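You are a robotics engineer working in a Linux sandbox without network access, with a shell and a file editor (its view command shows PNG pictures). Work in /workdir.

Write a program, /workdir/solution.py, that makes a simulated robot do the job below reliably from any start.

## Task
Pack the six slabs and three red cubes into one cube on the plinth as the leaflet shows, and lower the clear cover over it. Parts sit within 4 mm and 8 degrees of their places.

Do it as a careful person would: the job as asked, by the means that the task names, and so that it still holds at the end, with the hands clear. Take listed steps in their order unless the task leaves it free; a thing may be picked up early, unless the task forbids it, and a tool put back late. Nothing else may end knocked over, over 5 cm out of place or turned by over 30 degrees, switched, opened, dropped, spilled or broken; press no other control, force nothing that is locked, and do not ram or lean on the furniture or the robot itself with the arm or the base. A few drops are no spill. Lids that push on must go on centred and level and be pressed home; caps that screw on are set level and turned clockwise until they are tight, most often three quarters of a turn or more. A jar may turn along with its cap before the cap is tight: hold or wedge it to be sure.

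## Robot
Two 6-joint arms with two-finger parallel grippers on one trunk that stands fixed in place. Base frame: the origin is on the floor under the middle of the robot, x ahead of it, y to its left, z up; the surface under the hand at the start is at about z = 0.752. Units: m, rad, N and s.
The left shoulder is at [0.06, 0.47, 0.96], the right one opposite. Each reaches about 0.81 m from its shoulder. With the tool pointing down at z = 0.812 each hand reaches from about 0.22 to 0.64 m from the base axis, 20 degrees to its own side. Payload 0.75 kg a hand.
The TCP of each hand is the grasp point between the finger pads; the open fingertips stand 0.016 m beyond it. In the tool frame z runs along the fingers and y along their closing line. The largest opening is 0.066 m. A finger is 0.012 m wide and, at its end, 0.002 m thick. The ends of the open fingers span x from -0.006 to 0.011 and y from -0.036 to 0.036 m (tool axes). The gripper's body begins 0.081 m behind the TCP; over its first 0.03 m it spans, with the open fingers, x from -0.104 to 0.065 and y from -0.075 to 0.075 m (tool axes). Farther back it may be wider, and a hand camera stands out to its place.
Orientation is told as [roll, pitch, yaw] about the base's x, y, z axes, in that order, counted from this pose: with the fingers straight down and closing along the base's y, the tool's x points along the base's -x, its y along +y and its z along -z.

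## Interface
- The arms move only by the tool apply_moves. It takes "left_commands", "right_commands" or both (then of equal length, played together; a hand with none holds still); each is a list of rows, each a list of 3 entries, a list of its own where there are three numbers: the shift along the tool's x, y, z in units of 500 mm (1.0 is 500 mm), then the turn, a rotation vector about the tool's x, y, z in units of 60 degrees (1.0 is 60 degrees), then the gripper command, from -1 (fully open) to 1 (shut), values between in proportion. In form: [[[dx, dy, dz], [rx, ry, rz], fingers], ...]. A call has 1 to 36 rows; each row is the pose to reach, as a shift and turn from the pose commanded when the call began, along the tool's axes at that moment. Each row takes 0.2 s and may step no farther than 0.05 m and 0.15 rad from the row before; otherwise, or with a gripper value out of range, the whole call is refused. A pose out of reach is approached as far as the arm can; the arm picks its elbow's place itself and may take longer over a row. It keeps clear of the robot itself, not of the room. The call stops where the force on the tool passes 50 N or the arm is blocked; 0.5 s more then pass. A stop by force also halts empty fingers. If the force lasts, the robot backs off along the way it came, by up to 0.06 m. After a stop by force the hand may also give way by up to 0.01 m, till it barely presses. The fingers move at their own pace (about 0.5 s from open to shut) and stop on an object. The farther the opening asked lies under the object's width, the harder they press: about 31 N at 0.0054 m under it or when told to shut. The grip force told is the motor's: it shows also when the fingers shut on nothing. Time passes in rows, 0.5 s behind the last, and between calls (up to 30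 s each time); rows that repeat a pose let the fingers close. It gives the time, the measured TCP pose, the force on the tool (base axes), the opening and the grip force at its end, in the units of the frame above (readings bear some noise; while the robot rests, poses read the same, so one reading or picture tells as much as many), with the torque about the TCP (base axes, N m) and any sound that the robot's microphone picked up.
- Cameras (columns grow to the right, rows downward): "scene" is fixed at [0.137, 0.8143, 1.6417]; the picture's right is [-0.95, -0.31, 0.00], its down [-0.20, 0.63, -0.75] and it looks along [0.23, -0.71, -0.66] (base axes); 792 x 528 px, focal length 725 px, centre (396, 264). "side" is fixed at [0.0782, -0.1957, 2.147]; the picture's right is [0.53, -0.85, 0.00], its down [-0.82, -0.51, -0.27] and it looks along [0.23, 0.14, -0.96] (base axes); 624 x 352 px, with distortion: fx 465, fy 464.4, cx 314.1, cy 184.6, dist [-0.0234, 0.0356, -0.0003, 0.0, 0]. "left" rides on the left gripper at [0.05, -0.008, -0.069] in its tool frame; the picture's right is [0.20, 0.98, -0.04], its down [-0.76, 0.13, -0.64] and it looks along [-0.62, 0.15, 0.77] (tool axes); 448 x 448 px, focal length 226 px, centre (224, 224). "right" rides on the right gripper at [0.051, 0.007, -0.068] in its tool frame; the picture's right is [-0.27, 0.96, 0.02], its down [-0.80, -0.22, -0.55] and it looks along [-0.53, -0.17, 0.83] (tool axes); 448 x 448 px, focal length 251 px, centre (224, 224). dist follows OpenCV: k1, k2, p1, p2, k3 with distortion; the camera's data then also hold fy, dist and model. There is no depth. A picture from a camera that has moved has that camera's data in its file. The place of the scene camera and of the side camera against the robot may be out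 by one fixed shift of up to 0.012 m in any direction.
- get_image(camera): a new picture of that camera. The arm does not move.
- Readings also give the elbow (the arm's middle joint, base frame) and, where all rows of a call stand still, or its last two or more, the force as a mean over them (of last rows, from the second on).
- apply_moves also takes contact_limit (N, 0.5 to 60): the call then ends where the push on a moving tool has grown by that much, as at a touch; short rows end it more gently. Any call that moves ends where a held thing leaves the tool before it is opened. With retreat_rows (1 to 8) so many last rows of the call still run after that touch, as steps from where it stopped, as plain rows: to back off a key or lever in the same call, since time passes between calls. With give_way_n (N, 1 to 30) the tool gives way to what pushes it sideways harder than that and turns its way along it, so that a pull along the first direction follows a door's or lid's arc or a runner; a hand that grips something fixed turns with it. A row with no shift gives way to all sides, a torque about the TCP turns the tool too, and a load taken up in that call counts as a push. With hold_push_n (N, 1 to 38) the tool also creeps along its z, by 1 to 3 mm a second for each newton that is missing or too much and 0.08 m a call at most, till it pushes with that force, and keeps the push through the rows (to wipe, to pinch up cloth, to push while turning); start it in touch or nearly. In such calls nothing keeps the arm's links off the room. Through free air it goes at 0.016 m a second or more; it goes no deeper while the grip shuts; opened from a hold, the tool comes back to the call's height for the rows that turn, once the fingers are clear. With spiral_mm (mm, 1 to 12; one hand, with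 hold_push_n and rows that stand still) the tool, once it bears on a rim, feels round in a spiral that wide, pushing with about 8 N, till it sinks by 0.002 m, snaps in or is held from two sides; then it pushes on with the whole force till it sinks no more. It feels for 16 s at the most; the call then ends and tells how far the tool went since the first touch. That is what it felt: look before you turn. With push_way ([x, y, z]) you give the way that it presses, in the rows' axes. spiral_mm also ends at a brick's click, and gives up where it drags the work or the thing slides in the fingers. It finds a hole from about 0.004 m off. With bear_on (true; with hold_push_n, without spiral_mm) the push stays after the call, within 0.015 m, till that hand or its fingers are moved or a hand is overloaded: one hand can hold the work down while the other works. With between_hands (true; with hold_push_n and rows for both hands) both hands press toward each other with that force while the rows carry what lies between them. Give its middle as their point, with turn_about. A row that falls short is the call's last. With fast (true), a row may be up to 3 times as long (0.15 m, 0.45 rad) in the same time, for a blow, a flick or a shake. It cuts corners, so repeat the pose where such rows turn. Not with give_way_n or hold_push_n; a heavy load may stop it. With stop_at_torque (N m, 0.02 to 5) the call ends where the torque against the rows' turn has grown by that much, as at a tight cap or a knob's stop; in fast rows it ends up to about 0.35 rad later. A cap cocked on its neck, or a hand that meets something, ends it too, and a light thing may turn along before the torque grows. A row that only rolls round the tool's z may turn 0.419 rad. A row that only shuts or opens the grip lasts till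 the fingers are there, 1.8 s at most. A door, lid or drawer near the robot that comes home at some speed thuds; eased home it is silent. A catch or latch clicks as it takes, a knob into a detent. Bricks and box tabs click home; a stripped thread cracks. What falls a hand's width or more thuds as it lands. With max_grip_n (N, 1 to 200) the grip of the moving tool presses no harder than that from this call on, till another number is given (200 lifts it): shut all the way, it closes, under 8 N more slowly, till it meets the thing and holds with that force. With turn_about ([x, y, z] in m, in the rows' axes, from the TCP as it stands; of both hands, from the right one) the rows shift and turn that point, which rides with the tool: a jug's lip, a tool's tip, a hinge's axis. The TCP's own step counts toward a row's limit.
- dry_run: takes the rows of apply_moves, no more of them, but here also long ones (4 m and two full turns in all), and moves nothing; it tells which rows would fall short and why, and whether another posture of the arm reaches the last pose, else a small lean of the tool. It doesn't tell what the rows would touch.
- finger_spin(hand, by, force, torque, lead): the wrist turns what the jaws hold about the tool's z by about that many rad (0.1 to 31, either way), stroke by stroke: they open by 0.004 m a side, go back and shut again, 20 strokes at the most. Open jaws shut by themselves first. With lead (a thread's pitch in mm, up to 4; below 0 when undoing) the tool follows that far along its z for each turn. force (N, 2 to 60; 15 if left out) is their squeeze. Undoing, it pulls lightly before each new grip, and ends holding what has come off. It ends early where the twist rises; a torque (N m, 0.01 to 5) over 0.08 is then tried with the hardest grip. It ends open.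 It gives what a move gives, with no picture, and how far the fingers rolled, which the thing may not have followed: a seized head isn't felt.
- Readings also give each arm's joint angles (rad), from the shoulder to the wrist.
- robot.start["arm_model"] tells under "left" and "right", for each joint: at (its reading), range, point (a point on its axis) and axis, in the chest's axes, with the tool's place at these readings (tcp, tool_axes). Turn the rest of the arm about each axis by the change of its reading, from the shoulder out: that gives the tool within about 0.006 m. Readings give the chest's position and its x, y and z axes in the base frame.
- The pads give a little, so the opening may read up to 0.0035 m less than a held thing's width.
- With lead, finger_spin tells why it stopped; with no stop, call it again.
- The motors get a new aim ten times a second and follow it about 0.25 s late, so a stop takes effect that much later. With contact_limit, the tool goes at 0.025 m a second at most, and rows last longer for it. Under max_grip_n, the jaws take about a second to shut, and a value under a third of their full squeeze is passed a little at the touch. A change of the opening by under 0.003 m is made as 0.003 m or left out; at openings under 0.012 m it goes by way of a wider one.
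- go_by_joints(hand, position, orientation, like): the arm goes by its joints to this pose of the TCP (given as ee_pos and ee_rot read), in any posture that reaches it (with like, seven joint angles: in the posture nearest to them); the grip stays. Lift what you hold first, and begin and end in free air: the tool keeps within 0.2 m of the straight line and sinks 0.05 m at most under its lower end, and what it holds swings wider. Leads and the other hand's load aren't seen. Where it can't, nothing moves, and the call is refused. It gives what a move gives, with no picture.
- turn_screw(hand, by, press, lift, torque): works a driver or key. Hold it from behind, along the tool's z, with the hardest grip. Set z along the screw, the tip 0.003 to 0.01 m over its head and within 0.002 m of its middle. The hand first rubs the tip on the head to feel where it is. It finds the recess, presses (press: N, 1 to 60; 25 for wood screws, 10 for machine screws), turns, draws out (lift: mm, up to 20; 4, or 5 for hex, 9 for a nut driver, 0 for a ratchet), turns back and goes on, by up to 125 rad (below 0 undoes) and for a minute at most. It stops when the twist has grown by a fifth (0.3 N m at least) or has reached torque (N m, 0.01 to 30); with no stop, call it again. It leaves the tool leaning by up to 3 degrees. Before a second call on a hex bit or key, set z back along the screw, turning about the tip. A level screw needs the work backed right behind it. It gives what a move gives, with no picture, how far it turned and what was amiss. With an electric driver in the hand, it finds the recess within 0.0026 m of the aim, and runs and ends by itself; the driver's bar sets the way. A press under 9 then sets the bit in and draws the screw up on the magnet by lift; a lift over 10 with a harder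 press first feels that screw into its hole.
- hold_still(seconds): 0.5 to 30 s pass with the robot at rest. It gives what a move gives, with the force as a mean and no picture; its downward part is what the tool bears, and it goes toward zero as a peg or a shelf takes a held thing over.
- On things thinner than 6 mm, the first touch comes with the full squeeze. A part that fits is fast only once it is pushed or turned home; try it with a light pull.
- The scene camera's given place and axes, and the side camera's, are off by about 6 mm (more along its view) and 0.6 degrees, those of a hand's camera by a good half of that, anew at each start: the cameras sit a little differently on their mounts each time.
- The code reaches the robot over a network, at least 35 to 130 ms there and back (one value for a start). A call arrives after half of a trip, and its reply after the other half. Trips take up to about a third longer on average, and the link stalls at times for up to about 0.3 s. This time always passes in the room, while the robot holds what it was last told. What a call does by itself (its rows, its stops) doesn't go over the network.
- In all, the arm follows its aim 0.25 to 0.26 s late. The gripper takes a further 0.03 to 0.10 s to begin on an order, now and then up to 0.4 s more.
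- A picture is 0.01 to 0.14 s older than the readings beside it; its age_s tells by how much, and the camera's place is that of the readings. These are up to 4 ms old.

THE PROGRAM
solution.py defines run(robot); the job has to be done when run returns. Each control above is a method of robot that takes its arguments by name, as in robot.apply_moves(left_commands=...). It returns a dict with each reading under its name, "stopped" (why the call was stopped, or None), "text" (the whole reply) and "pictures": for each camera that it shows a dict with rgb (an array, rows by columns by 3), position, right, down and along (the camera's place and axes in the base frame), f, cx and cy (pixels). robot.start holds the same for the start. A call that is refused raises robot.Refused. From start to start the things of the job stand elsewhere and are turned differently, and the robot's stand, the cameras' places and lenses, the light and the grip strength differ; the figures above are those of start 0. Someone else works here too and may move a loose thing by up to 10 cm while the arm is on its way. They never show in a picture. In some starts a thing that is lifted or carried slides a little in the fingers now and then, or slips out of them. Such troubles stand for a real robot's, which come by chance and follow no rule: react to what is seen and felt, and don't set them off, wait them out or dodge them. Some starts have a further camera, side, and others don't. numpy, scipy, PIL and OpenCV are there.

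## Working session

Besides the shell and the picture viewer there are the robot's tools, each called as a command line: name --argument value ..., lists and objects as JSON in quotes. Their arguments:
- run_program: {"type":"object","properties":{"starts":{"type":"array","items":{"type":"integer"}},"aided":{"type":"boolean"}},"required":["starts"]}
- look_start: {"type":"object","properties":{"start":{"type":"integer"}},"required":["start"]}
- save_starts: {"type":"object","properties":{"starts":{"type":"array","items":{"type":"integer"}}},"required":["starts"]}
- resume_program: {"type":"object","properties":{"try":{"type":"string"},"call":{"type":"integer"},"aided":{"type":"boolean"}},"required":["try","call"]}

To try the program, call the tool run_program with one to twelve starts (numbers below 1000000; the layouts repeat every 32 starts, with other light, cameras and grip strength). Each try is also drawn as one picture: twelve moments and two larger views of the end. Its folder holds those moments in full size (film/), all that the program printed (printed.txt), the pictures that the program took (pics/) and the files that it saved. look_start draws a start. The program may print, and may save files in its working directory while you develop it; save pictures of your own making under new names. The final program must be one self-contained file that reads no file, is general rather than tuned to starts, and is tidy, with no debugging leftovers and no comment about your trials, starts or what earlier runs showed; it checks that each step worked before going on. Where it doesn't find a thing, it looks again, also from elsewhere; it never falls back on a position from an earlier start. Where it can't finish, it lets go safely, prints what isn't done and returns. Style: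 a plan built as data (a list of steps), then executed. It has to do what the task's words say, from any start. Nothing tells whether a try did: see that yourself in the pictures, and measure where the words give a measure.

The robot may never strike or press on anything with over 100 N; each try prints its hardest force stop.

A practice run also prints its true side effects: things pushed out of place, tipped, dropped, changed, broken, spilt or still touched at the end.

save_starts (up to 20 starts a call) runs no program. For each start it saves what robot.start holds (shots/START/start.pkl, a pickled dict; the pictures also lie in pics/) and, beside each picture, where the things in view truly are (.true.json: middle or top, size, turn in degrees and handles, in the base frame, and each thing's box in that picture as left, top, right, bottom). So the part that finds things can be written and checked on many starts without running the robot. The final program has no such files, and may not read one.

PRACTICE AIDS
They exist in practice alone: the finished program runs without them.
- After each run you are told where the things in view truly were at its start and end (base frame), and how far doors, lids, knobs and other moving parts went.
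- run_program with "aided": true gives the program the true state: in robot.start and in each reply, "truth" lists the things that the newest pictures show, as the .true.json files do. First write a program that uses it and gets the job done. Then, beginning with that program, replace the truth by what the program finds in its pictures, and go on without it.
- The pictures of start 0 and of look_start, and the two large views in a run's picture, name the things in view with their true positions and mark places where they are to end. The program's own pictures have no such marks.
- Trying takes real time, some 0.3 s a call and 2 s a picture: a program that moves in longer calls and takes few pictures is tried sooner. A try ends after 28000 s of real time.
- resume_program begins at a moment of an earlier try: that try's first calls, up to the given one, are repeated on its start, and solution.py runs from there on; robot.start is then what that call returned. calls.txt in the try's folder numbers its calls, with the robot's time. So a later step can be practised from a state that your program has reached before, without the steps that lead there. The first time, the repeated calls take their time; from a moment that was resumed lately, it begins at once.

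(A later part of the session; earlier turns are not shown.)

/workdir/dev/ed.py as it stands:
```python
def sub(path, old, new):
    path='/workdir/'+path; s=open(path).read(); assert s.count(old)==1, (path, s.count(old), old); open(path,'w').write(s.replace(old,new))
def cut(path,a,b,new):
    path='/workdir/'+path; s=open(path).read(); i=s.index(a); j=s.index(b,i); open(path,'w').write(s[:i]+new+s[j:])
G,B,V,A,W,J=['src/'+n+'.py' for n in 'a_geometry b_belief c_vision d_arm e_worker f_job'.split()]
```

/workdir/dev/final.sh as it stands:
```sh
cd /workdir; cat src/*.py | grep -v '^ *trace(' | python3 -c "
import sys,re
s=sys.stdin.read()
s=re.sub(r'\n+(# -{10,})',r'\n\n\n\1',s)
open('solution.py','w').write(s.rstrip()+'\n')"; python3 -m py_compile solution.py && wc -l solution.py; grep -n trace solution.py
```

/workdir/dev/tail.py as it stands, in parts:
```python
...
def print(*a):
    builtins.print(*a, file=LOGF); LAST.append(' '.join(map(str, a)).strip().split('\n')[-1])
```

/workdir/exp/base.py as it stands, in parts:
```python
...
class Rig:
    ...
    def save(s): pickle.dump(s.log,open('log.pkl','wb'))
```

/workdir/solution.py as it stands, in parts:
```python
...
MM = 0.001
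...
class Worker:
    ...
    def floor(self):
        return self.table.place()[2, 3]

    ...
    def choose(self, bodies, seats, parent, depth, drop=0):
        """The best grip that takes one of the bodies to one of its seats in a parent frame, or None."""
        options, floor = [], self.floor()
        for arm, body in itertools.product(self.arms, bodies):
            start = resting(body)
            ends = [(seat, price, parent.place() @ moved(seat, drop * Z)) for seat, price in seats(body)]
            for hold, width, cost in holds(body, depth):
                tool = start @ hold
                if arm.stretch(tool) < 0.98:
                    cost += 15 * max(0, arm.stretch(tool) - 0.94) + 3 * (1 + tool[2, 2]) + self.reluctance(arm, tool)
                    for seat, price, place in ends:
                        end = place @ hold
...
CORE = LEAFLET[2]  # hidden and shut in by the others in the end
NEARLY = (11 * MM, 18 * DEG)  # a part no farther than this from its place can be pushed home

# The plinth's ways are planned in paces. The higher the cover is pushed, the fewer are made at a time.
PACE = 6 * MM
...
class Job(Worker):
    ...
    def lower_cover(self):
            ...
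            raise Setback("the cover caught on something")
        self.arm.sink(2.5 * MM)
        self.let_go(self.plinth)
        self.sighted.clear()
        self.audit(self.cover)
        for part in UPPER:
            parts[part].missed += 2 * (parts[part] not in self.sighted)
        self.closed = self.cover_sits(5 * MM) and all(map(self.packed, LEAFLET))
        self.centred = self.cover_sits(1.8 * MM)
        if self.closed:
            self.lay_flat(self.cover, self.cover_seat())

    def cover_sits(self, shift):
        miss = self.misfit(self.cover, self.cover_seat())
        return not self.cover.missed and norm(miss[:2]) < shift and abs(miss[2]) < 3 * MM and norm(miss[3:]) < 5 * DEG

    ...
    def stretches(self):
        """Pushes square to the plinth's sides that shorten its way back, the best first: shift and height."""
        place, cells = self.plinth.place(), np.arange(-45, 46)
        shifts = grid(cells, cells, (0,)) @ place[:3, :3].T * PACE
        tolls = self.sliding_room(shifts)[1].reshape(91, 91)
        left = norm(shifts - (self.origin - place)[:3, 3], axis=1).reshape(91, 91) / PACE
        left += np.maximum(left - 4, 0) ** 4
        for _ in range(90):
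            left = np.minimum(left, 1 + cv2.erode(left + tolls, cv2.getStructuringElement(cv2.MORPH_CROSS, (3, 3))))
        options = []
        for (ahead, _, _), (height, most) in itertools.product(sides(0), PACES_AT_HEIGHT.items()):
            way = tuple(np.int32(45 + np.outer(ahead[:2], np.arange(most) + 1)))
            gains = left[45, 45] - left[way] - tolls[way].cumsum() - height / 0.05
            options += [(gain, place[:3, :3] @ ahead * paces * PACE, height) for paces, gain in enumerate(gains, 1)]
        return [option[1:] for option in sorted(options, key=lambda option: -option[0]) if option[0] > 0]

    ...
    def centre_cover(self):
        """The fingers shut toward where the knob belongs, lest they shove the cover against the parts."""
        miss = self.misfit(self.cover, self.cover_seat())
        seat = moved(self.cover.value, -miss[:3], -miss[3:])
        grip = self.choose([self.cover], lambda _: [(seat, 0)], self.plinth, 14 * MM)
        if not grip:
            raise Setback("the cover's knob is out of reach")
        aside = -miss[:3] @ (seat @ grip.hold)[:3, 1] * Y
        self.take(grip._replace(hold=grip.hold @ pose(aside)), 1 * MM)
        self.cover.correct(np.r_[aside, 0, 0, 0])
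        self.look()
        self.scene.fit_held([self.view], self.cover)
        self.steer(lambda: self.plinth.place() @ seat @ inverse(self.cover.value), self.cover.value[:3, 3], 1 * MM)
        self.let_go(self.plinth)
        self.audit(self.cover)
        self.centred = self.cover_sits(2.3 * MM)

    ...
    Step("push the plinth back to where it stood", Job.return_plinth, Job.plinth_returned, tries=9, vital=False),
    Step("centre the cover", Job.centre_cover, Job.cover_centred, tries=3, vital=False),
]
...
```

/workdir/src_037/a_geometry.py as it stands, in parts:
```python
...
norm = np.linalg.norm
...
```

```bash
cd /workdir/dev && python3 - <<'E'
from ed import *
sub(J,'''self.centred = self.cover_sits(1.8 * MM)''','''self.centred = self.cover_sits(CENTRED)''')
sub(J,'''self.centred = self.cover_sits(2.3 * MM)''','''self.centred = self.cover_sits(CENTRED)''')
sub(J,'''can be pushed home
''','''can be pushed home
CENTRED = 1.8 * MM  # so far from the plinth's middle the cover may be left
''')
sub(J,'''Job.cover_centred, tries=3''','''Job.cover_centred, tries=4''')
sub(W,'''        options, floor = [], self.floor()
''','''        options = []
''')
E
cd .. ; bash dev/final.sh; sed -n 1,75p solution.py
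```

```text
1899 solution.py
"""Packs the block cube on its plinth as the leaflet shows and lowers the cover over it.

The hand cameras follow the edges of all things of the job, and one Kalman filter holds their
poses together with the errors of the arms. The plinth is drawn into easy reach of both hands,
packed step by step, covered and pushed back. Each step is looked at before the next begins.
"""
import itertools
from collections import namedtuple

import cv2
import numpy as np
from scipy.linalg import block_diag
from scipy.spatial.transform import Rotation

MM = 0.001
DEG = np.pi / 180
X, Y, Z = np.eye(3)
FINGERS_DOWN = np.diag([-1.0, 1.0, -1.0])
CUBE_TURNS = Rotation.create_group("O").as_matrix().round()
inverse = np.linalg.inv
norm = np.linalg.norm


class Setback(Exception):
    """A move did not have the wanted result; the step may be tried again."""


# ---------------------------------------------------------------------------------- geometry

def rotation(vector):
    return cv2.Rodrigues(np.asarray(vector, float))[0]


def pose(position=(0, 0, 0), axes=np.eye(3)):
    matrix = np.eye(4)
    matrix[:3, :3], matrix[:3, 3] = axes, position
    return matrix


def carry(matrix, points):
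    """Points given in a pose's own frame, in the frame that the pose is given in."""
    return np.asarray(points) @ matrix[:3, :3].T + matrix[:3, 3]


def moved(matrix, shift=(0, 0, 0), turn=(0, 0, 0)):
    """The pose shifted, and turned about its own origin."""
    return pose(matrix[:3, 3] + shift, rotation(turn) @ matrix[:3, :3])


def twist(start, end):
    """The shift and the turn, six numbers, that lead from one pose to another."""
    turn = Rotation.from_matrix(end[:3, :3] @ start[:3, :3].T).as_rotvec()
    return np.r_[end[:3, 3] - start[:3, 3], turn]


def unit(vectors):
    return vectors / np.maximum(norm(vectors, axis=-1, keepdims=True), 1e-12)


def heading_of(vector):
    return np.arctan2(vector[1], vector[0])


def grid(*values):
    return np.stack(np.meshgrid(*values, indexing="ij"), -1).reshape(-1, len(values))


def box_distance(points, half):
    """Signed distance of points from a box about the origin."""
    beyond = np.abs(points) - half
    return norm(np.maximum(beyond, 0), axis=-1) + np.minimum(beyond.max(-1), 0)


# ------------------------------------------------------------------------------------ shapes
# The kit's proportions; its true size is one common factor, which is measured.
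```

run_program --starts '[486,495]'

```text
start 486: the program ran to its end; ended at 868 s after 629 calls; force stops 0; side effects: none; picture: runs/038_start486/film.png
truly, at the start (base frame, m): 
truly, at the end (base frame, m): 
The cube is packed and covered.

start 495: the program ran to its end; ended at 903 s after 665 calls; force stops 0; side effects: none; picture: runs/038_start495/film.png
truly, at the start (base frame, m): cube puzzle plinth middle [0.519, 0.011, 0.756], turned 23.0 degrees; cream slab middle [0.429, -0.137, 0.766], turned 120.0 degrees; red cube middle [0.384, 0.266, 0.766], turned 45.0 degrees; red cube middle [0.415, 0.166, 0.766], turned 47.0 degrees; green slab middle [0.415, 0.263, 0.779], turned -110.0 degrees; blue slab middle [0.552, 0.259, 0.779], turned -153.0 degrees; cream slab middle [0.381, -0.197, 0.766], turned -51.0 degrees; green slab middle [0.487, 0.254, 0.779], turned -8.0 degrees; blue slab middle [0.395, 0.206, 0.779], turned -3.0 degrees; red cube middle [0.473, 0.183, 0.766], turned -94.0 degrees; clear cover middle [0.56, -0.174, 0.807], turned 5.0 degrees; purple parts board middle [0.48, -0.176, 0.748], turned -92.0 degrees; purple parts board middle [0.482, 0.214, 0.748], turned -93.0 degrees; ell-shaped cube piece middle [0.45, 0.356, 0.763], turned -26.0 degrees; cherry puzzle frame middle [0.506, -0.372, 0.779], turned -8.0 degrees; upper cherry bar middle [0.506, -0.375, 0.767], turned 37.0 degrees
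truly, at the end (base frame, m): 
Setback in 'pack the red part at cell (2, 2, 2)': the red thing is no longer where it was
The cube is packed and covered.
```

```bash
cd /workdir && cmp solution.py runs/038_start486/solution.py && echo same && cp -r src src_038 && mkdir -p tmp/keep && for s in 486 495; do cp $(ls runs/038_start$s/pics/*.png | tail -2 | head -1) tmp/keep/$s.png; done; ls runs | tail -3
```

```text
same
037_start530
038_start486
038_start495
```

run_program --starts '[22,23,24,25,26,27,28,29,30,31]'

```text
start 22: the program ran to its end; ended at 908 s after 657 calls; force stops 0; side effects: none; picture: runs/039_start22/film.png
truly, at the start (base frame, m): cube puzzle plinth middle [0.48, 0.024, 0.763], turned 147.0 degrees; cream slab middle [0.372, -0.1, 0.774], turned 18.0 degrees; red cube middle [0.482, 0.163, 0.774], turned -94.0 degrees; red cube middle [0.412, 0.293, 0.774], turned -38.0 degrees; green slab middle [0.477, 0.224, 0.785], turned -113.0 degrees; blue slab middle [0.595, 0.266, 0.785], turned -160.0 degrees; cream slab middle [0.394, -0.167, 0.774], turned 57.0 degrees; green slab middle [0.543, 0.219, 0.785], turned -60.0 degrees; blue slab middle [0.403, 0.244, 0.785], turned 161.0 degrees; red cube middle [0.574, 0.138, 0.774], turned 178.0 degrees; clear cover middle [0.479, -0.128, 0.81], turned -29.0 degrees; purple parts board middle [0.442, -0.151, 0.757], turned -102.0 degrees; cherry puzzle frame middle [0.486, -0.34, 0.788], turned -10.0 degrees; purple parts board middle [0.491, 0.23, 0.757], turned -98.0 degrees; upper cherry bar middle [0.485, -0.344, 0.776], turned 35.0 degrees; lower cherry bar middle [0.485, -0.344, 0.776], turned -55.0 degrees
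truly, at the end (base frame, m): cube puzzle plinth middle [0.477, 0.019, 0.763], turned 147.0 degrees; cream slab middle [0.475, 0.034, 0.827], turned 57.0 degrees; red cube middle [0.446, 0.012, 0.782], turned -33.0 degrees; red cube middle [0.478, 0.019, 0.805], turned 147.0 degrees; green slab middle [0.5, 0.031, 0.793], turned -33.0 degrees; blue slab middle [0.491, -0.003, 0.816], turned -33.0 degrees; cream slab middle [0.481, 0.003, 0.782], turned 57.0 degrees; green slab middle [0.456, 0.006, 0.816], turned 147.0 degrees; blue slab middle [0.465, 0.04, 0.793], turned -33.0 degrees; red cube middle [0.509, 0.025, 0.827], turned 57.0 degrees; clear cover middle [0.477, 0.019, 0.822], turned -123.0 degrees; small corner cube piece middle [0.419, 0.484, 0.762], turned -27.0 degrees; code card middle [0.411, -0.497, 0.753], turned -86.0 degrees; ell-shaped cube piece middle [0.45, 0.386, 0.762], turned -27.0 degrees; zigzag cube piece middle [0.431, 0.566, 0.771], turned -71.0 degrees; cherry puzzle frame middle [0.486, -0.34, 0.788], turned -10.0 degrees
truly, parts that move: sliding lid of the secret box slides from 0 (shut) to 66 (open) mm: 0 at the start, 0 to 0 on the way, 0 at the end
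The cube is packed and covered.

start 23: the program ran to its end; ended at 910 s after 633 calls; force stops 0; side effects: none; picture: runs/039_start23/film.png
truly, at the start (base frame, m): cube puzzle plinth middle [0.496, -0.03, 0.767], turned 105.0 degrees; cream slab middle [0.37, -0.173, 0.773], turned -21.0 degrees; red cube middle [0.411, 0.249, 0.767], turned -56.0 degrees; red cube middle [0.367, 0.196, 0.778], turned 150.0 degrees; green slab middle [0.435, 0.192, 0.79], turned -130.0 degrees; blue slab middle [0.468, 0.128, 0.79], turned -94.0 degrees; cream slab middle [0.431, -0.272, 0.778], turned 4.0 degrees; green slab middle [0.513, 0.212, 0.79], turned 14.0 degrees; blue slab middle [0.554, 0.125, 0.79], turned -155.0 degrees; red cube middle [0.461, 0.083, 0.778], turned -52.0 degrees; clear cover middle [0.531, -0.216, 0.819], turned -118.0 degrees; purple parts board middle [0.469, 0.151, 0.76], turned -78.0 degrees; ell-shaped cube piece middle [0.433, 0.335, 0.764], turned -14.0 degrees; left-screw cube piece middle [0.516, 0.298, 0.773], turned 92.0 degrees; small corner cube piece middle [0.396, 0.409, 0.773], turned -64.0 degrees; three-way cube piece middle [0.578, 0.332, 0.773], turned -62.0 degrees
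truly, at the end (base frame, m): cube puzzle plinth middle [0.484, -0.012, 0.767], turned 106.0 degrees; cream slab middle [0.47, -0.004, 0.839], turned -164.0 degrees; red cube middle [0.468, -0.044, 0.788], turned 16.0 degrees; red cube middle [0.485, -0.012, 0.814], turned 16.0 degrees; green slab middle [0.49, 0.016, 0.801], turned 16.0 degrees; blue slab middle [0.457, -0.007, 0.801], turned -164.0 degrees; cream slab middle [0.501, -0.021, 0.788], turned -164.0 degrees; green slab middle [0.48, -0.041, 0.827], turned 16.0 degrees; blue slab middle [0.513, -0.018, 0.827], turned -164.0 degrees; red cube middle [0.502, 0.019, 0.839], turned -164.0 degrees; clear cover middle [0.483, -0.012, 0.834], turned 106.0 degrees; small corner cube piece middle [0.396, 0.409, 0.773], turned -64.0 degrees; zigzag cube piece middle [0.408, 0.495, 0.764], turned -98.0 degrees; cherry puzzle frame middle [0.507, -0.409, 0.791], turned -7.0 degrees; ell-shaped cube piece middle [0.433, 0.335, 0.764], turned -14.0 degrees; upper cherry bar middle [0.506, -0.413, 0.779], turned 39.0 degrees
The cube is packed and covered.

start 24: the program ran to its end; ended at 818 s after 609 calls; force stops 0; side effects: none; picture: runs/039_start24/film.png
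truly, at the start (base frame, m): cube puzzle plinth middle [0.447, -0.058, 0.765], turned -66.0 degrees; cream slab middle [0.395, -0.196, 0.776], turned 77.0 degrees; red cube middle [0.413, 0.197, 0.776], turned 133.0 degrees; red cube middle [0.446, 0.049, 0.776], turned -123.0 degrees; green slab middle [0.491, 0.077, 0.787], turned 41.0 degrees; blue slab middle [0.483, 0.177, 0.787], turned 17.0 degrees; cream slab middle [0.426, -0.315, 0.776], turned 9.0 degrees; green slab middle [0.554, 0.048, 0.787], turned 147.0 degrees; blue slab middle [0.56, 0.17, 0.787], turned -41.0 degrees; red cube middle [0.573, 0.074, 0.776], turned 96.0 degrees; clear cover middle [0.555, -0.289, 0.813], turned 172.0 degrees; purple small triangle middle [0.397, 0.71, 0.758], turned -8.0 degrees; yellow square middle [0.397, 0.634, 0.758], turned -48.0 degrees; blue large triangle middle [0.5, 0.734, 0.781], turned -109.0 degrees; teal small triangle middle [0.398, 0.559, 0.758], turned -78.0 degrees; tangram tray middle [0.506, 0.609, 0.758], turned -82.0 degrees
truly, at the end (base frame, m): cube puzzle plinth middle [0.418, -0.068, 0.765], turned -65.0 degrees; red cube middle [0.408, -0.099, 0.784], turned -65.0 degrees; red cube middle [0.419, -0.068, 0.807], turned 115.0 degrees; green slab middle [0.42, -0.043, 0.796], turned 25.0 degrees; blue slab middle [0.394, -0.068, 0.796], turned -155.0 degrees; cream slab middle [0.404, -0.063, 0.83], turned -155.0 degrees; green slab middle [0.419, -0.094, 0.819], turned -155.0 degrees; blue slab middle [0.445, -0.069, 0.819], turned 25.0 degrees; red cube middle [0.43, -0.038, 0.83], turned 115.0 degrees; clear cover middle [0.418, -0.068, 0.825], turned 25.0 degrees; zigzag cube piece middle [0.416, 0.452, 0.763], turned -56.0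 degrees; small corner cube piece middle [0.41, 0.378, 0.763], turned -104.0 degrees; teal small triangle middle [0.398, 0.559, 0.758], turned -78.0 degrees; tee-shaped cube piece middle [0.491, 0.468, 0.763], turned -19.0 degrees; ell-shaped cube piece middle [0.438, 0.284, 0.763], turned -105.0 degrees; yellow square middle [0.397, 0.634, 0.758], turned -48.0 degrees
The cube is packed and covered.

start 25: the program ran to its end; ended at 812 s after 586 calls; force stops 0; side effects: none; picture: runs/039_start25/film.png
truly, at the start (base frame, m): 
truly, at the end (base frame, m): 
truly, parts that move: timer dial turns from 0 (shut) to 355 (open) degrees: 0 at the start, 0 to 0 on the way, 0 at the end
The cube is packed and covered.

start 26: the program ran to its end; ended at 953 s after 654 calls; force stops 0; side effects: none; picture: runs/039_start26/film.png
truly, at the start (base frame, m): cube puzzle plinth middle [0.502, 0.034, 0.762], turned -85.0 degrees; cream slab middle [0.446, -0.091, 0.772], turned 176.0 degrees; red cube middle [0.502, 0.263, 0.772], turned 130.0 degrees; red cube middle [0.435, 0.278, 0.772], turned 42.0 degrees; green slab middle [0.566, 0.297, 0.784], turned -172.0 degrees; blue slab middle [0.577, 0.238, 0.784], turned -140.0 degrees; cream slab middle [0.442, -0.19, 0.772], turned 125.0 degrees; green slab middle [0.483, 0.306, 0.784], turned -176.0 degrees; blue slab middle [0.531, 0.188, 0.784], turned 22.0 degrees; red cube middle [0.481, 0.173, 0.772], turned 180.0 degrees; clear cover middle [0.544, -0.121, 0.811], turned -144.0 degrees; purple parts board middle [0.508, -0.138, 0.755], turned -80.0 degrees; purple parts board middle [0.511, 0.254, 0.755], turned -75.0 degrees; cherry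 puzzle frame middle [0.562, -0.32, 0.785], turned -5.0 degrees; upper cherry bar middle [0.561, -0.324, 0.774], turned 40.0 degrees; lower cherry bar middle [0.561, -0.324, 0.774], turned -50.0 degrees
truly, at the end (base frame, m): cube puzzle plinth middle [0.475, 0.025, 0.762], turned -86.0 degrees; cream slab middle [0.463, 0.036, 0.83], turned -176.0 degrees; red cube middle [0.476, 0.026, 0.806], turned -86.0 degrees; red cube middle [0.454, -0.001, 0.782], turned -176.0 degrees; green slab middle [0.466, 0.0, 0.818], turned -176.0 degrees; blue slab middle [0.451, 0.035, 0.794], turned 4.0 degrees; cream slab middle [0.488, 0.013, 0.782], turned 94.0 degrees; green slab middle [0.486, 0.051, 0.794], turned 4.0 degrees; blue slab middle [0.5, 0.016, 0.818], turned 4.0 degrees; red cube middle [0.498, 0.051, 0.83], turned 4.0 degrees; clear cover middle [0.475, 0.025, 0.824], turned -86.0 degrees; small corner cube piece middle [0.428, 0.486, 0.759], turned -76.0 degrees; ell-shaped cube piece middle [0.454, 0.414, 0.759], turned -42.0 degrees; zigzag cube piece middle [0.428, 0.578, 0.759], turned -104.0 degrees; code card middle [0.501, -0.483, 0.751], turned -80.0 degrees; left-screw cube piece middle [0.557, 0.403, 0.77], turned 87.0 degrees
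truly, parts that move: timer dial turns from 0 (shut) to 355 (open) degrees: 0 at the start, 0 to 0 on the way, 0 at the end
The cube is packed and covered.

start 27: the program ran to its end; ended at 930 s after 642 calls; force stops 0; side effects: none; picture: runs/039_start27/film.png
truly, at the start (base frame, m): cube puzzle plinth middle [0.48, -0.008, 0.766], turned -74.0 degrees; cream slab middle [0.398, -0.116, 0.766], turned 16.0 degrees; red cube middle [0.458, 0.236, 0.777], turned -76.0 degrees; red cube middle [0.425, 0.177, 0.777], turned -154.0 degrees; green slab middle [0.517, 0.188, 0.788], turned -71.0 degrees; blue slab middle [0.542, 0.24, 0.788], turned 43.0 degrees; cream slab middle [0.421, -0.205, 0.777], turned -174.0 degrees; green slab middle [0.539, 0.113, 0.788], turned -68.0 degrees; blue slab middle [0.581, 0.204, 0.788], turned 122.0 degrees; red cube middle [0.43, 0.121, 0.777], turned 102.0 degrees; clear cover middle [0.5, -0.173, 0.813], turned -82.0 degrees; purple parts board middle [0.496, -0.22, 0.76], turned -88.0 degrees; purple parts board middle [0.512, 0.169, 0.76], turned -95.0 degrees; cherry puzzle frame middle [0.528, -0.403, 0.79], turned -10.0 degrees; upper cherry bar middle [0.527, -0.407, 0.779], turned 35.0 degrees; lower cherry bar middle [0.527, -0.408, 0.779], turned -55.0 degrees
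truly, at the end (base frame, m): cube puzzle plinth middle [0.481, -0.01, 0.766], turned -74.0 degrees; cream slab middle [0.468, -0.003, 0.831], turned 106.0 degrees; red cube middle [0.466, -0.039, 0.785], turned 16.0 degrees; red cube middle [0.482, -0.011, 0.808], turned 16.0 degrees; green slab middle [0.486, 0.015, 0.797], turned -164.0 degrees; blue slab middle [0.507, -0.015, 0.82], turned -164.0 degrees; cream slab middle [0.496, -0.018, 0.785], turned -164.0 degrees; green slab middle [0.478, -0.036, 0.82], turned -164.0 degrees; blue slab middle [0.457, -0.006, 0.797], turned -164.0 degrees; red cube middle [0.498, 0.018, 0.831], turned -74.0 degrees; clear cover middle [0.481, -0.01, 0.826], turned -164.0 degrees; small corner cube piece middle [0.462, 0.43, 0.764], turned -137.0 degrees; zigzag cube piece middle [0.467, 0.506, 0.764], turned -61.0 degrees; cherry puzzle frame middle [0.528, -0.403, 0.79], turned -10.0 degrees; upper cherry bar middle [0.527, -0.407, 0.779], turned 35.0 degrees; code card middle [0.454, -0.561, 0.756], turned -85.0 degrees
Setback in 'pack the red part at cell (1, 1, 1)': the red thing is no longer where it was
The cube is packed and covered.

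start 28: the program ran to its end; ended at 880 s after 627 calls; force stops 0; side effects: none; picture: runs/039_start28/film.png
truly, at the start (base frame, m): 
truly, at the end (base frame, m): cube puzzle plinth middle [0.503, -0.018, 0.759], turned -7.0 degrees; cream slab middle [0.493, -0.006, 0.828], turned 83.0 degrees; red cube middle [0.504, -0.019, 0.804], turned -7.0 degrees; red cube middle [0.477, -0.04, 0.779], turned 83.0 degrees; green slab middle [0.518, 0.004, 0.791], turned -7.0 degrees; blue slab middle [0.481, -0.004, 0.791], turned -7.0 degrees; cream slab middle [0.514, -0.032, 0.779], turned 173.0 degrees; green slab middle [0.489, -0.042, 0.816], turned -7.0 degrees; blue slab middle [0.527, -0.033, 0.816], turned -7.0 degrees; red cube middle [0.531, 0.003, 0.828], turned -7.0 degrees; clear cover middle [0.504, -0.018, 0.822], turned 83.0 degrees; cherry puzzle frame middle [0.494, -0.428, 0.783], turned -12.0 degrees; small corner cube piece middle [0.456, 0.399, 0.757], turned -69.0 degrees; upper cherry bar middle [0.493, -0.432, 0.771], turned 33.0 degrees; lower cherry bar middle [0.493, -0.432, 0.771], turned -57.0 degrees; zigzag cube piece middle [0.472, 0.49, 0.757], turned -89.0 degrees
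The cube is packed and covered.

start 29: the program ran to its end; ended at 954 s after 695 calls; force stops 0; side effects: none; picture: runs/039_start29/film.png
truly, at the start (base frame, m): cube puzzle plinth middle [0.451, 0.039, 0.759], turned -107.0 degrees; cream slab middle [0.399, -0.096, 0.77], turned -74.0 degrees; red cube middle [0.392, 0.287, 0.77], turned -174.0 degrees; red cube middle [0.395, 0.213, 0.77], turned -141.0 degrees; green slab middle [0.569, 0.19, 0.782], turned -129.0 degrees; blue slab middle [0.526, 0.138, 0.782], turned 18.0 degrees; cream slab middle [0.435, -0.166, 0.77], turned 81.0 degrees; green slab middle [0.479, 0.258, 0.782], turned -166.0 degrees; blue slab middle [0.471, 0.184, 0.782], turned -86.0 degrees; red cube middle [0.447, 0.296, 0.77], turned -53.0 degrees; clear cover middle [0.525, -0.199, 0.809], turned 151.0 degrees; purple parts board middle [0.485, -0.165, 0.752], turned -83.0 degrees; purple parts board middle [0.482, 0.211, 0.752], turned -96.0 degrees; ell-shaped cube piece middle [0.428, 0.377, 0.757], turned -79.0 degrees
truly, at the end (base frame, m): cube puzzle plinth middle [0.45, 0.036, 0.759], turned -107.0 degrees; cream slab middle [0.459, 0.021, 0.779], turned 73.0 degrees; red cube middle [0.42, 0.02, 0.779], turned -17.0 degrees; red cube middle [0.451, 0.037, 0.804], turned 73.0 degrees; green slab middle [0.432, 0.016, 0.817], turned 163.0 degrees; blue slab middle [0.471, 0.018, 0.817], turned -17.0 degrees; cream slab middle [0.442, 0.052, 0.829], turned 163.0 degrees; green slab middle [0.469, 0.057, 0.792], turned -17.0 degrees; blue slab middle [0.431, 0.055, 0.792], turned -17.0 degrees; red cube middle [0.481, 0.053, 0.829], turned 73.0 degrees; clear cover middle [0.45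, 0.035, 0.823], turned 73.0 degrees; ell-shaped cube piece middle [0.428, 0.377, 0.757], turned -79.0 degrees; zigzag cube piece middle [0.424, 0.541, 0.757], turned -71.0 degrees; code card middle [0.443, -0.519, 0.748], turned -82.0 degrees; cherry puzzle frame middle [0.51, -0.358, 0.781], turned -7.0 degrees; upper cherry bar middle [0.51, -0.362, 0.77], turned 38.0 degrees
Setback in 'pack the cream part at cell (1, 0, 0)': stopped in row 6 (right hand): the held thing left the tool; the commanded pose is now the measured one
The cube is packed and covered.

start 30: the program ran to its end; ended at 951 s after 669 calls; force stops 0; side effects: none; picture: runs/039_start30/film.png
truly, at the start (base frame, m): cube puzzle plinth middle [0.523, -0.023, 0.768], turned 16.0 degrees; cream slab middle [0.461, -0.186, 0.779], turned -154.0 degrees; red cube middle [0.575, 0.254, 0.768], turned -3.0 degrees; red cube middle [0.376, 0.229, 0.768], turned -178.0 degrees; green slab middle [0.587, 0.16, 0.79], turned 149.0 degrees; blue slab middle [0.437, 0.199, 0.79], turned -154.0 degrees; cream slab middle [0.431, -0.291, 0.779], turned 148.0 degrees; green slab middle [0.59, 0.098, 0.79], turned -97.0 degrees; blue slab middle [0.518, 0.148, 0.79], turned 157.0 degrees; red cube middle [0.39, 0.097, 0.774], turned -134.0 degrees; clear cover middle [0.546, -0.151, 0.815], turned -124.0 degrees; purple parts board middle [0.494, 0.153, 0.762], turned -85.0 degrees; purple parts board middle [0.52, -0.216, 0.762], turned -93.0 degrees; ell-shaped cube piece middle [0.441, 0.322, 0.767], turned -111.0 degrees; left-screw cube piece middle [0.512, 0.302, 0.778], turned 144.0 degrees; small corner cube piece middle [0.401, 0.389, 0.766], turned -49.0 degrees
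truly, at the end (base frame, m): cube puzzle plinth middle [0.525, -0.001, 0.768], turned 16.0 degrees; cream slab middle [0.539, -0.007, 0.786], turned 16.0 degrees; red cube middle [0.51, -0.027, 0.786], turned 106.0 degrees; red cube middle [0.525, 0.0, 0.808], turned 16.0 degrees; green slab middle [0.521, -0.024, 0.82], turned 15.0 degrees; blue slab middle [0.501, 0.005, 0.797], turned 16.0 degrees; cream slab middle [0.511, 0.009, 0.831], turned 106.0 degrees; green slab middle [0.53, 0.024, 0.797], turned -164.0 degrees; blue slab middle [0.55, -0.004, 0.82], turned -164.0 degrees; red cube middle [0.54, 0.028, 0.831], turned -74.0 degrees; clear cover middle [0.525, 0.001, 0.826], turned -164.0 degrees; small corner cube piece middle [0.401, 0.389, 0.766], turned -49.0 degrees; zigzag cube piece middle [0.41, 0.482, 0.767], turned -45.0 degrees; ell-shaped cube piece middle [0.441, 0.322, 0.767], turned -111.0 degrees; teal small triangle middle [0.377, 0.586, 0.761], turned -75.0 degrees; tee-shaped cube piece middle [0.484, 0.509, 0.767], turned 27.0 degrees
The cube is packed and covered.

start 31: the program ran to its end; ended at 912 s after 664 calls; force stops 0; side effects: none; picture: runs/039_start31/film.png
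truly, at the start (base frame, m): cube puzzle plinth middle [0.389, -0.028, 0.764], turned 99.0 degrees; cream slab middle [0.43, -0.145, 0.775], turned -5.0 degrees; red cube middle [0.396, 0.162, 0.775], turned -32.0 degrees; red cube middle [0.451, 0.095, 0.775], turned -71.0 degrees; green slab middle [0.556, 0.189, 0.787], turned -102.0 degrees; blue slab middle [0.46, 0.23, 0.787], turned 94.0 degrees; cream slab middle [0.379, -0.246, 0.77], turned -1.0 degrees; green slab middle [0.544, 0.07, 0.787], turned 162.0 degrees; blue slab middle [0.461, 0.166, 0.787], turned -28.0 degrees; red cube middle [0.354, 0.227, 0.764], turned -98.0 degrees; clear cover middle [0.542, -0.222, 0.814], turned 18.0 degrees; purple parts board middle [0.467, 0.158, 0.758], turned -94.0 degrees; ell-shaped cube piece middle [0.423, 0.328, 0.762], turned -32.0 degrees; left-screw cube piece middle [0.503, 0.303, 0.773], turned 139.0 degrees; purple parts board middle [0.498, -0.22, 0.758], turned -85.0 degrees; small corner cube piece middle [0.397, 0.399, 0.771], turned -129.0 degrees
truly, at the end (base frame, m): 
Setback in 'draw the plinth into reach': the work is not where it was
The cube is packed and covered.
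```

```bash
cd /workdir; OPENBLAS_NUM_THREADS=1 python3 - <<'E'
import numpy as np, glob
from PIL import Image, ImageDraw
D={22:"p 477 19 763 147;c 475 34 827 57;r 446 12 782 -33;r 478 19 805 147;g 500 31 793 -33;b 491 -3 816 -33;c 481 3 782 57;g 456 6 816 147;b 465 40 793 -33;r 509 25 827 57;o 477 19 822 -123",
23:"p 484 -12 767 106;c 470 -4 839 -164;r 468 -44 788 16;r 485 -12 814 16;g 490 16 801 16;b 457 -7 801 -164;c 501 -21 788 -164;g 480 -41 827 16;b 513 -18 827 -164;r 502 19 839 -164;o 483 -12 834 106",
24:"p 418 -68 765 -65;r 408 -99 784 -65;r 419 -68 807 115;g 420 -43 796 25;b 394 -68 796 -155;c 404 -63 830 -155;g 419 -94 819 -155;b 445 -69 819 25;r 430 -38 830 115;o 418 -68 825 25",
26:"p 475 25 762 -86;c 463 36 830 -176;r 476 26 806 -86;r 454 -1 782 -176;g 466 0 818 -176;b 451 35 794 4;c 488 13 782 94;g 486 51 794 4;b 500 16 818 4;r 498 51 830 4;o 475 25 824 -86",
27:"p 481 -10 766 -74;c 468 -3 831 106;r 466 -39 785 16;r 482 -11 808 16;g 486 15 797 -164;b 507 -15 820 -164;c 496 -18 785 -164;g 478 -36 820 -164;b 457 -6 797 -164;r 498 18 831 -74;o 481 -10 826 -164",
28:"p 503 -18 759 -7;c 493 -6 828 83;r 504 -19 804 -7;r 477 -40 779 83;g 518 4 791 -7;b 481 -4 791 -7;c 514 -32 779 173;g 489 -42 816 -7;b 527 -33 816 -7;r 531 3 828 -7;o 504 -18 822 83",
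29:"p 450 36 759 -107;c 459 21 779 73;r 420 20 779 -17;r 451 37 804 73;g 432 16 817 163;b 471 18 817 -17;c 442 52 829 163;g 469 57 792 -17;b 431 55 792 -17;r 481 53 829 73;o 450 35 823 73",
30:"p 525 -1 768 16;c 539 -7 786 16;r 510 -27 786 106;r 525 0 808 16;g 521 -24 820 15;b 501 5 797 16;c 511 9 831 106;g 530 24 797 -164;b 550 -4 820 -164;r 540 28 831 -74;o 525 1 826 -164"}
P=[('c',.5,-.5,.5),('r',-1,-1,.5),('r',0,0,1.5),('g',.5,1,1),('b',-1,.5,1),('c',-.5,.5,2.5),('g',-.5,-1,2),('b',1,-.5,2),('r',1,1,2.5),('o',0,0,(62.6-8)/24)]
for s,t in D.items():
    T=[(x.split()[0],np.array(x.split()[1:],float)) for x in t.split(';')]; p=T[0][1]; best=[]
    for q in range(4):
        a=np.radians(p[3]+90*q); R=np.array([[np.cos(a),np.sin(a),0],[-np.sin(a),np.cos(a),0],[0,0,1]])
        for k in np.arange(.9,1.1,.002):
            e=[min(np.linalg.norm(R@(v[:3]-p[:3])-k*(24*np.array(c[1:])+(0,0,8))) for c in P if c[0]==n) for n,v in T[1:]]
            best.append((np.sum(np.square(e)),k,e))
    _,k,e=min(best); print(s,'scale %.3f worst part %.1f mm, cover %.1f mm, worst turn %d deg'%(k,max(e[:-1]),e[-1],max(abs((v[3]-p[3]+45)%90-45) for n,v in T)),len(e))
fs=[(s,sorted(glob.glob(f'runs/039_start{s}/pics/*.png'))[-1]) for s in range(22,32)]+[(s,f'tmp/keep/{s}.png') for s in (486,495)]
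W=Image.new('RGB',(448*4,300*3))
for i,(s,f) in enumerate(fs):
    im=Image.open(f).convert('RGB').crop((0,0,448,300)); ImageDraw.Draw(im).text((3,3),str(s),fill='yellow'); W.paste(im,(448*(i%4),300*(i//4)))
W.save('tmp/a.png')
E
grep -i -e thud -e 'left the tool' -e sound runs/039_*/calls.txt | cut -c1-200 | head
```

```text
22 scale 0.944 worst part 1.5 mm, cover 0.1 mm, worst turn 0 deg 10
23 scale 1.064 worst part 2.0 mm, cover 1.1 mm, worst turn 0 deg 10
24 scale 0.958 worst part 1.9 mm, cover 0.0 mm, worst turn 0 deg 9
26 scale 0.998 worst part 1.5 mm, cover 0.5 mm, worst turn 0 deg 10
27 scale 0.958 worst part 1.9 mm, cover 0.0 mm, worst turn 0 deg 10
28 scale 1.012 worst part 1.7 mm, cover 1.1 mm, worst turn 0 deg 10
29 scale 1.028 worst part 1.5 mm, cover 1.1 mm, worst turn 0 deg 10
30 scale 0.924 worst part 2.4 mm, cover 2.0 mm, worst turn 1 deg 10
```

View /workdir/tmp/a.png

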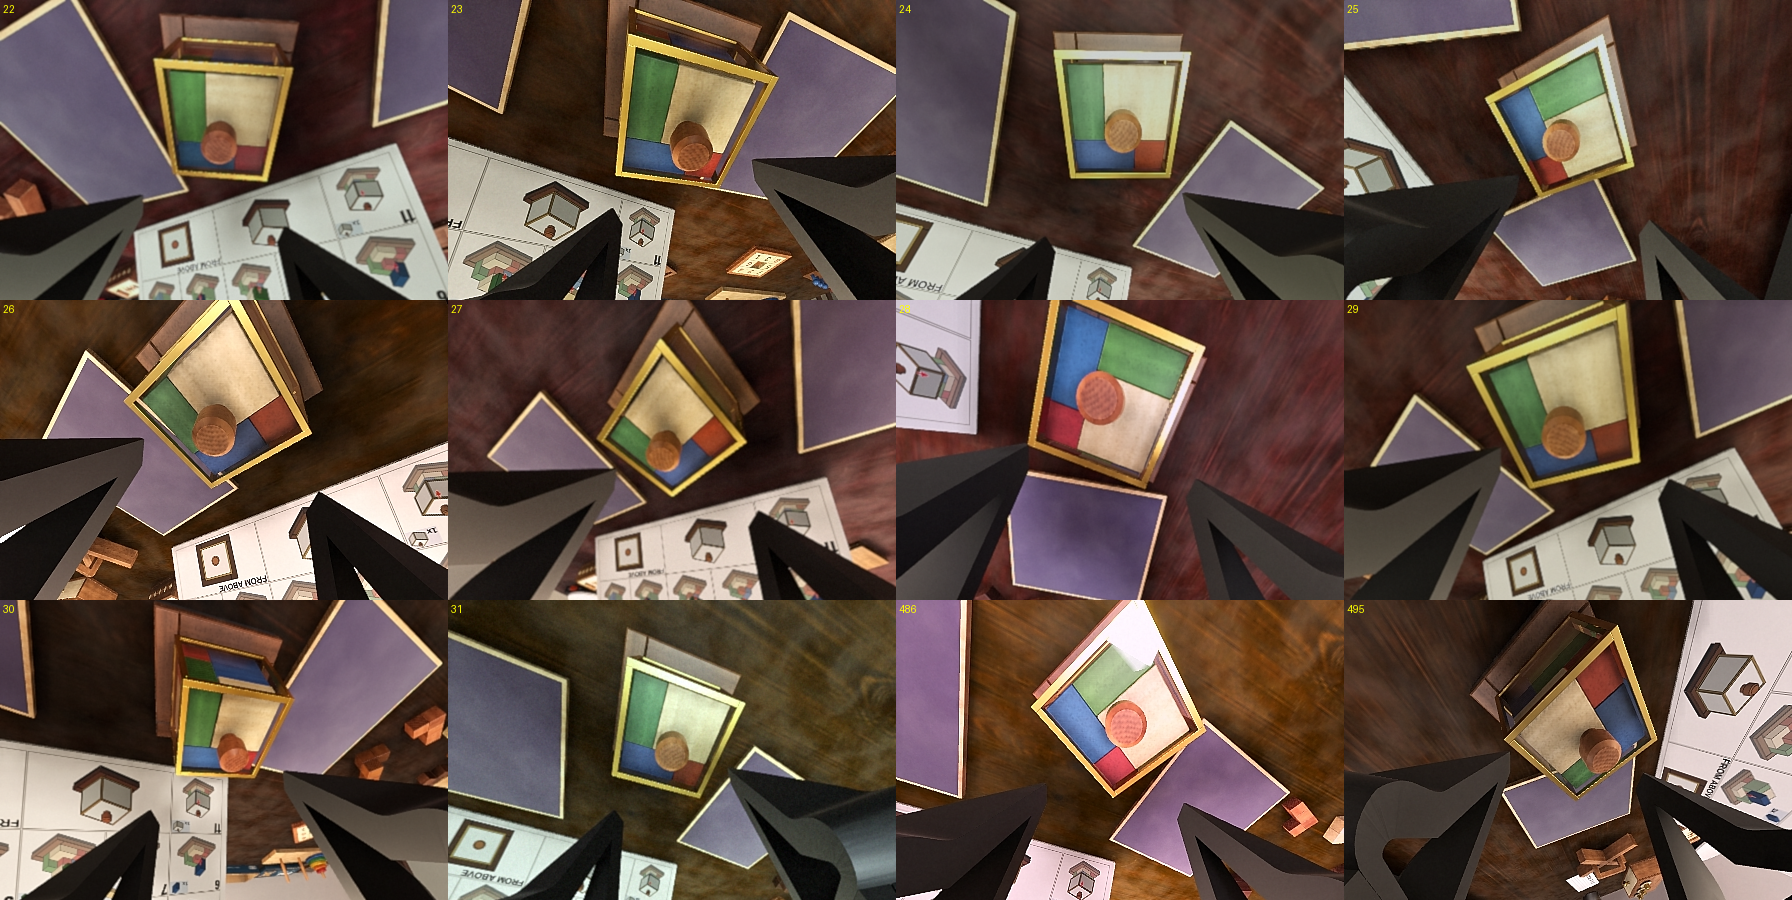

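```bash
cd /workdir && head -3 runs/039_start29/calls.txt | cut -c1-160; cat runs/03[89]_*/calls.txt | sed 's/[0-9.]\+//g' | sort | uniq -c | sort -rn | head -12 | cut -c1-160; cmp solution.py runs/039_start22/solution.py && echo "final = tested"; python3 - <<'E'
from PIL import Image, ImageDraw
import glob
W=Image.new('RGB',(420*4,280*3))
for i,f in enumerate(sorted(glob.glob('runs/039_*/film.png'))+sorted(glob.glob('runs/038_*/film.png'))):
    im=Image.open(f).convert('RGB').crop((20,600,620,1000)).resize((420,280),Image.LANCZOS); ImageDraw.Draw(im).text((3,3),f.split('start')[1].split('/')[0],fill='red'); W.paste(im,(420*(i%4),280*(i//4)))
W.save('tmp/a.png')
E
```

```text
1 1.8 s go_by_joints
2 3.8 s go_by_joints
3 4.6 s go_by_joints
   4490   s apply_moves
   2749   s get_image
    491   s go_by_joints
final = tested
```

View /workdir/tmp/a.png

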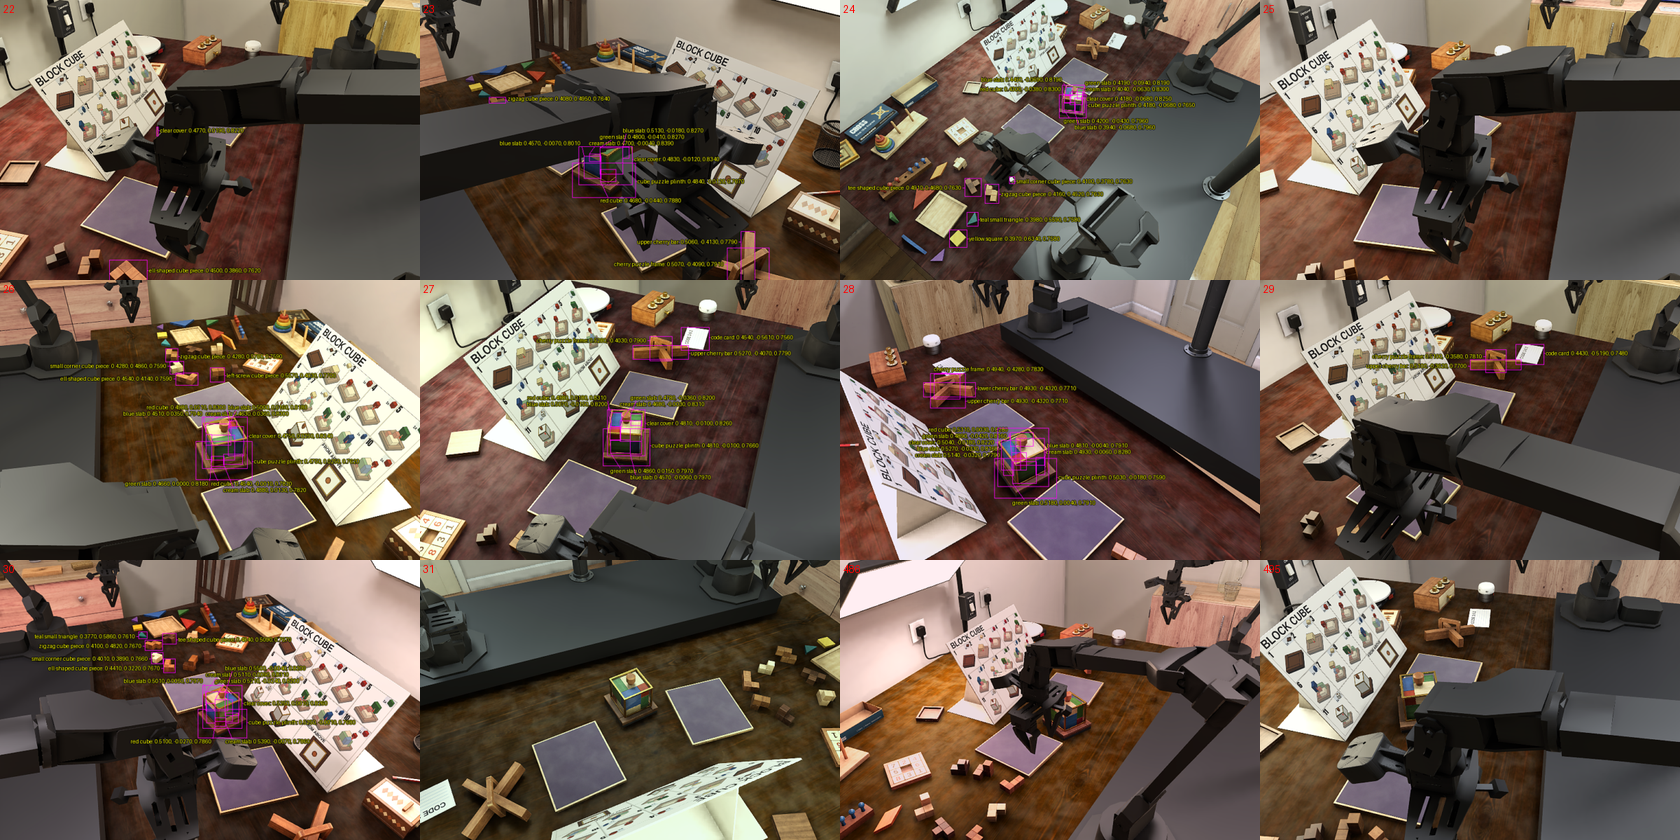

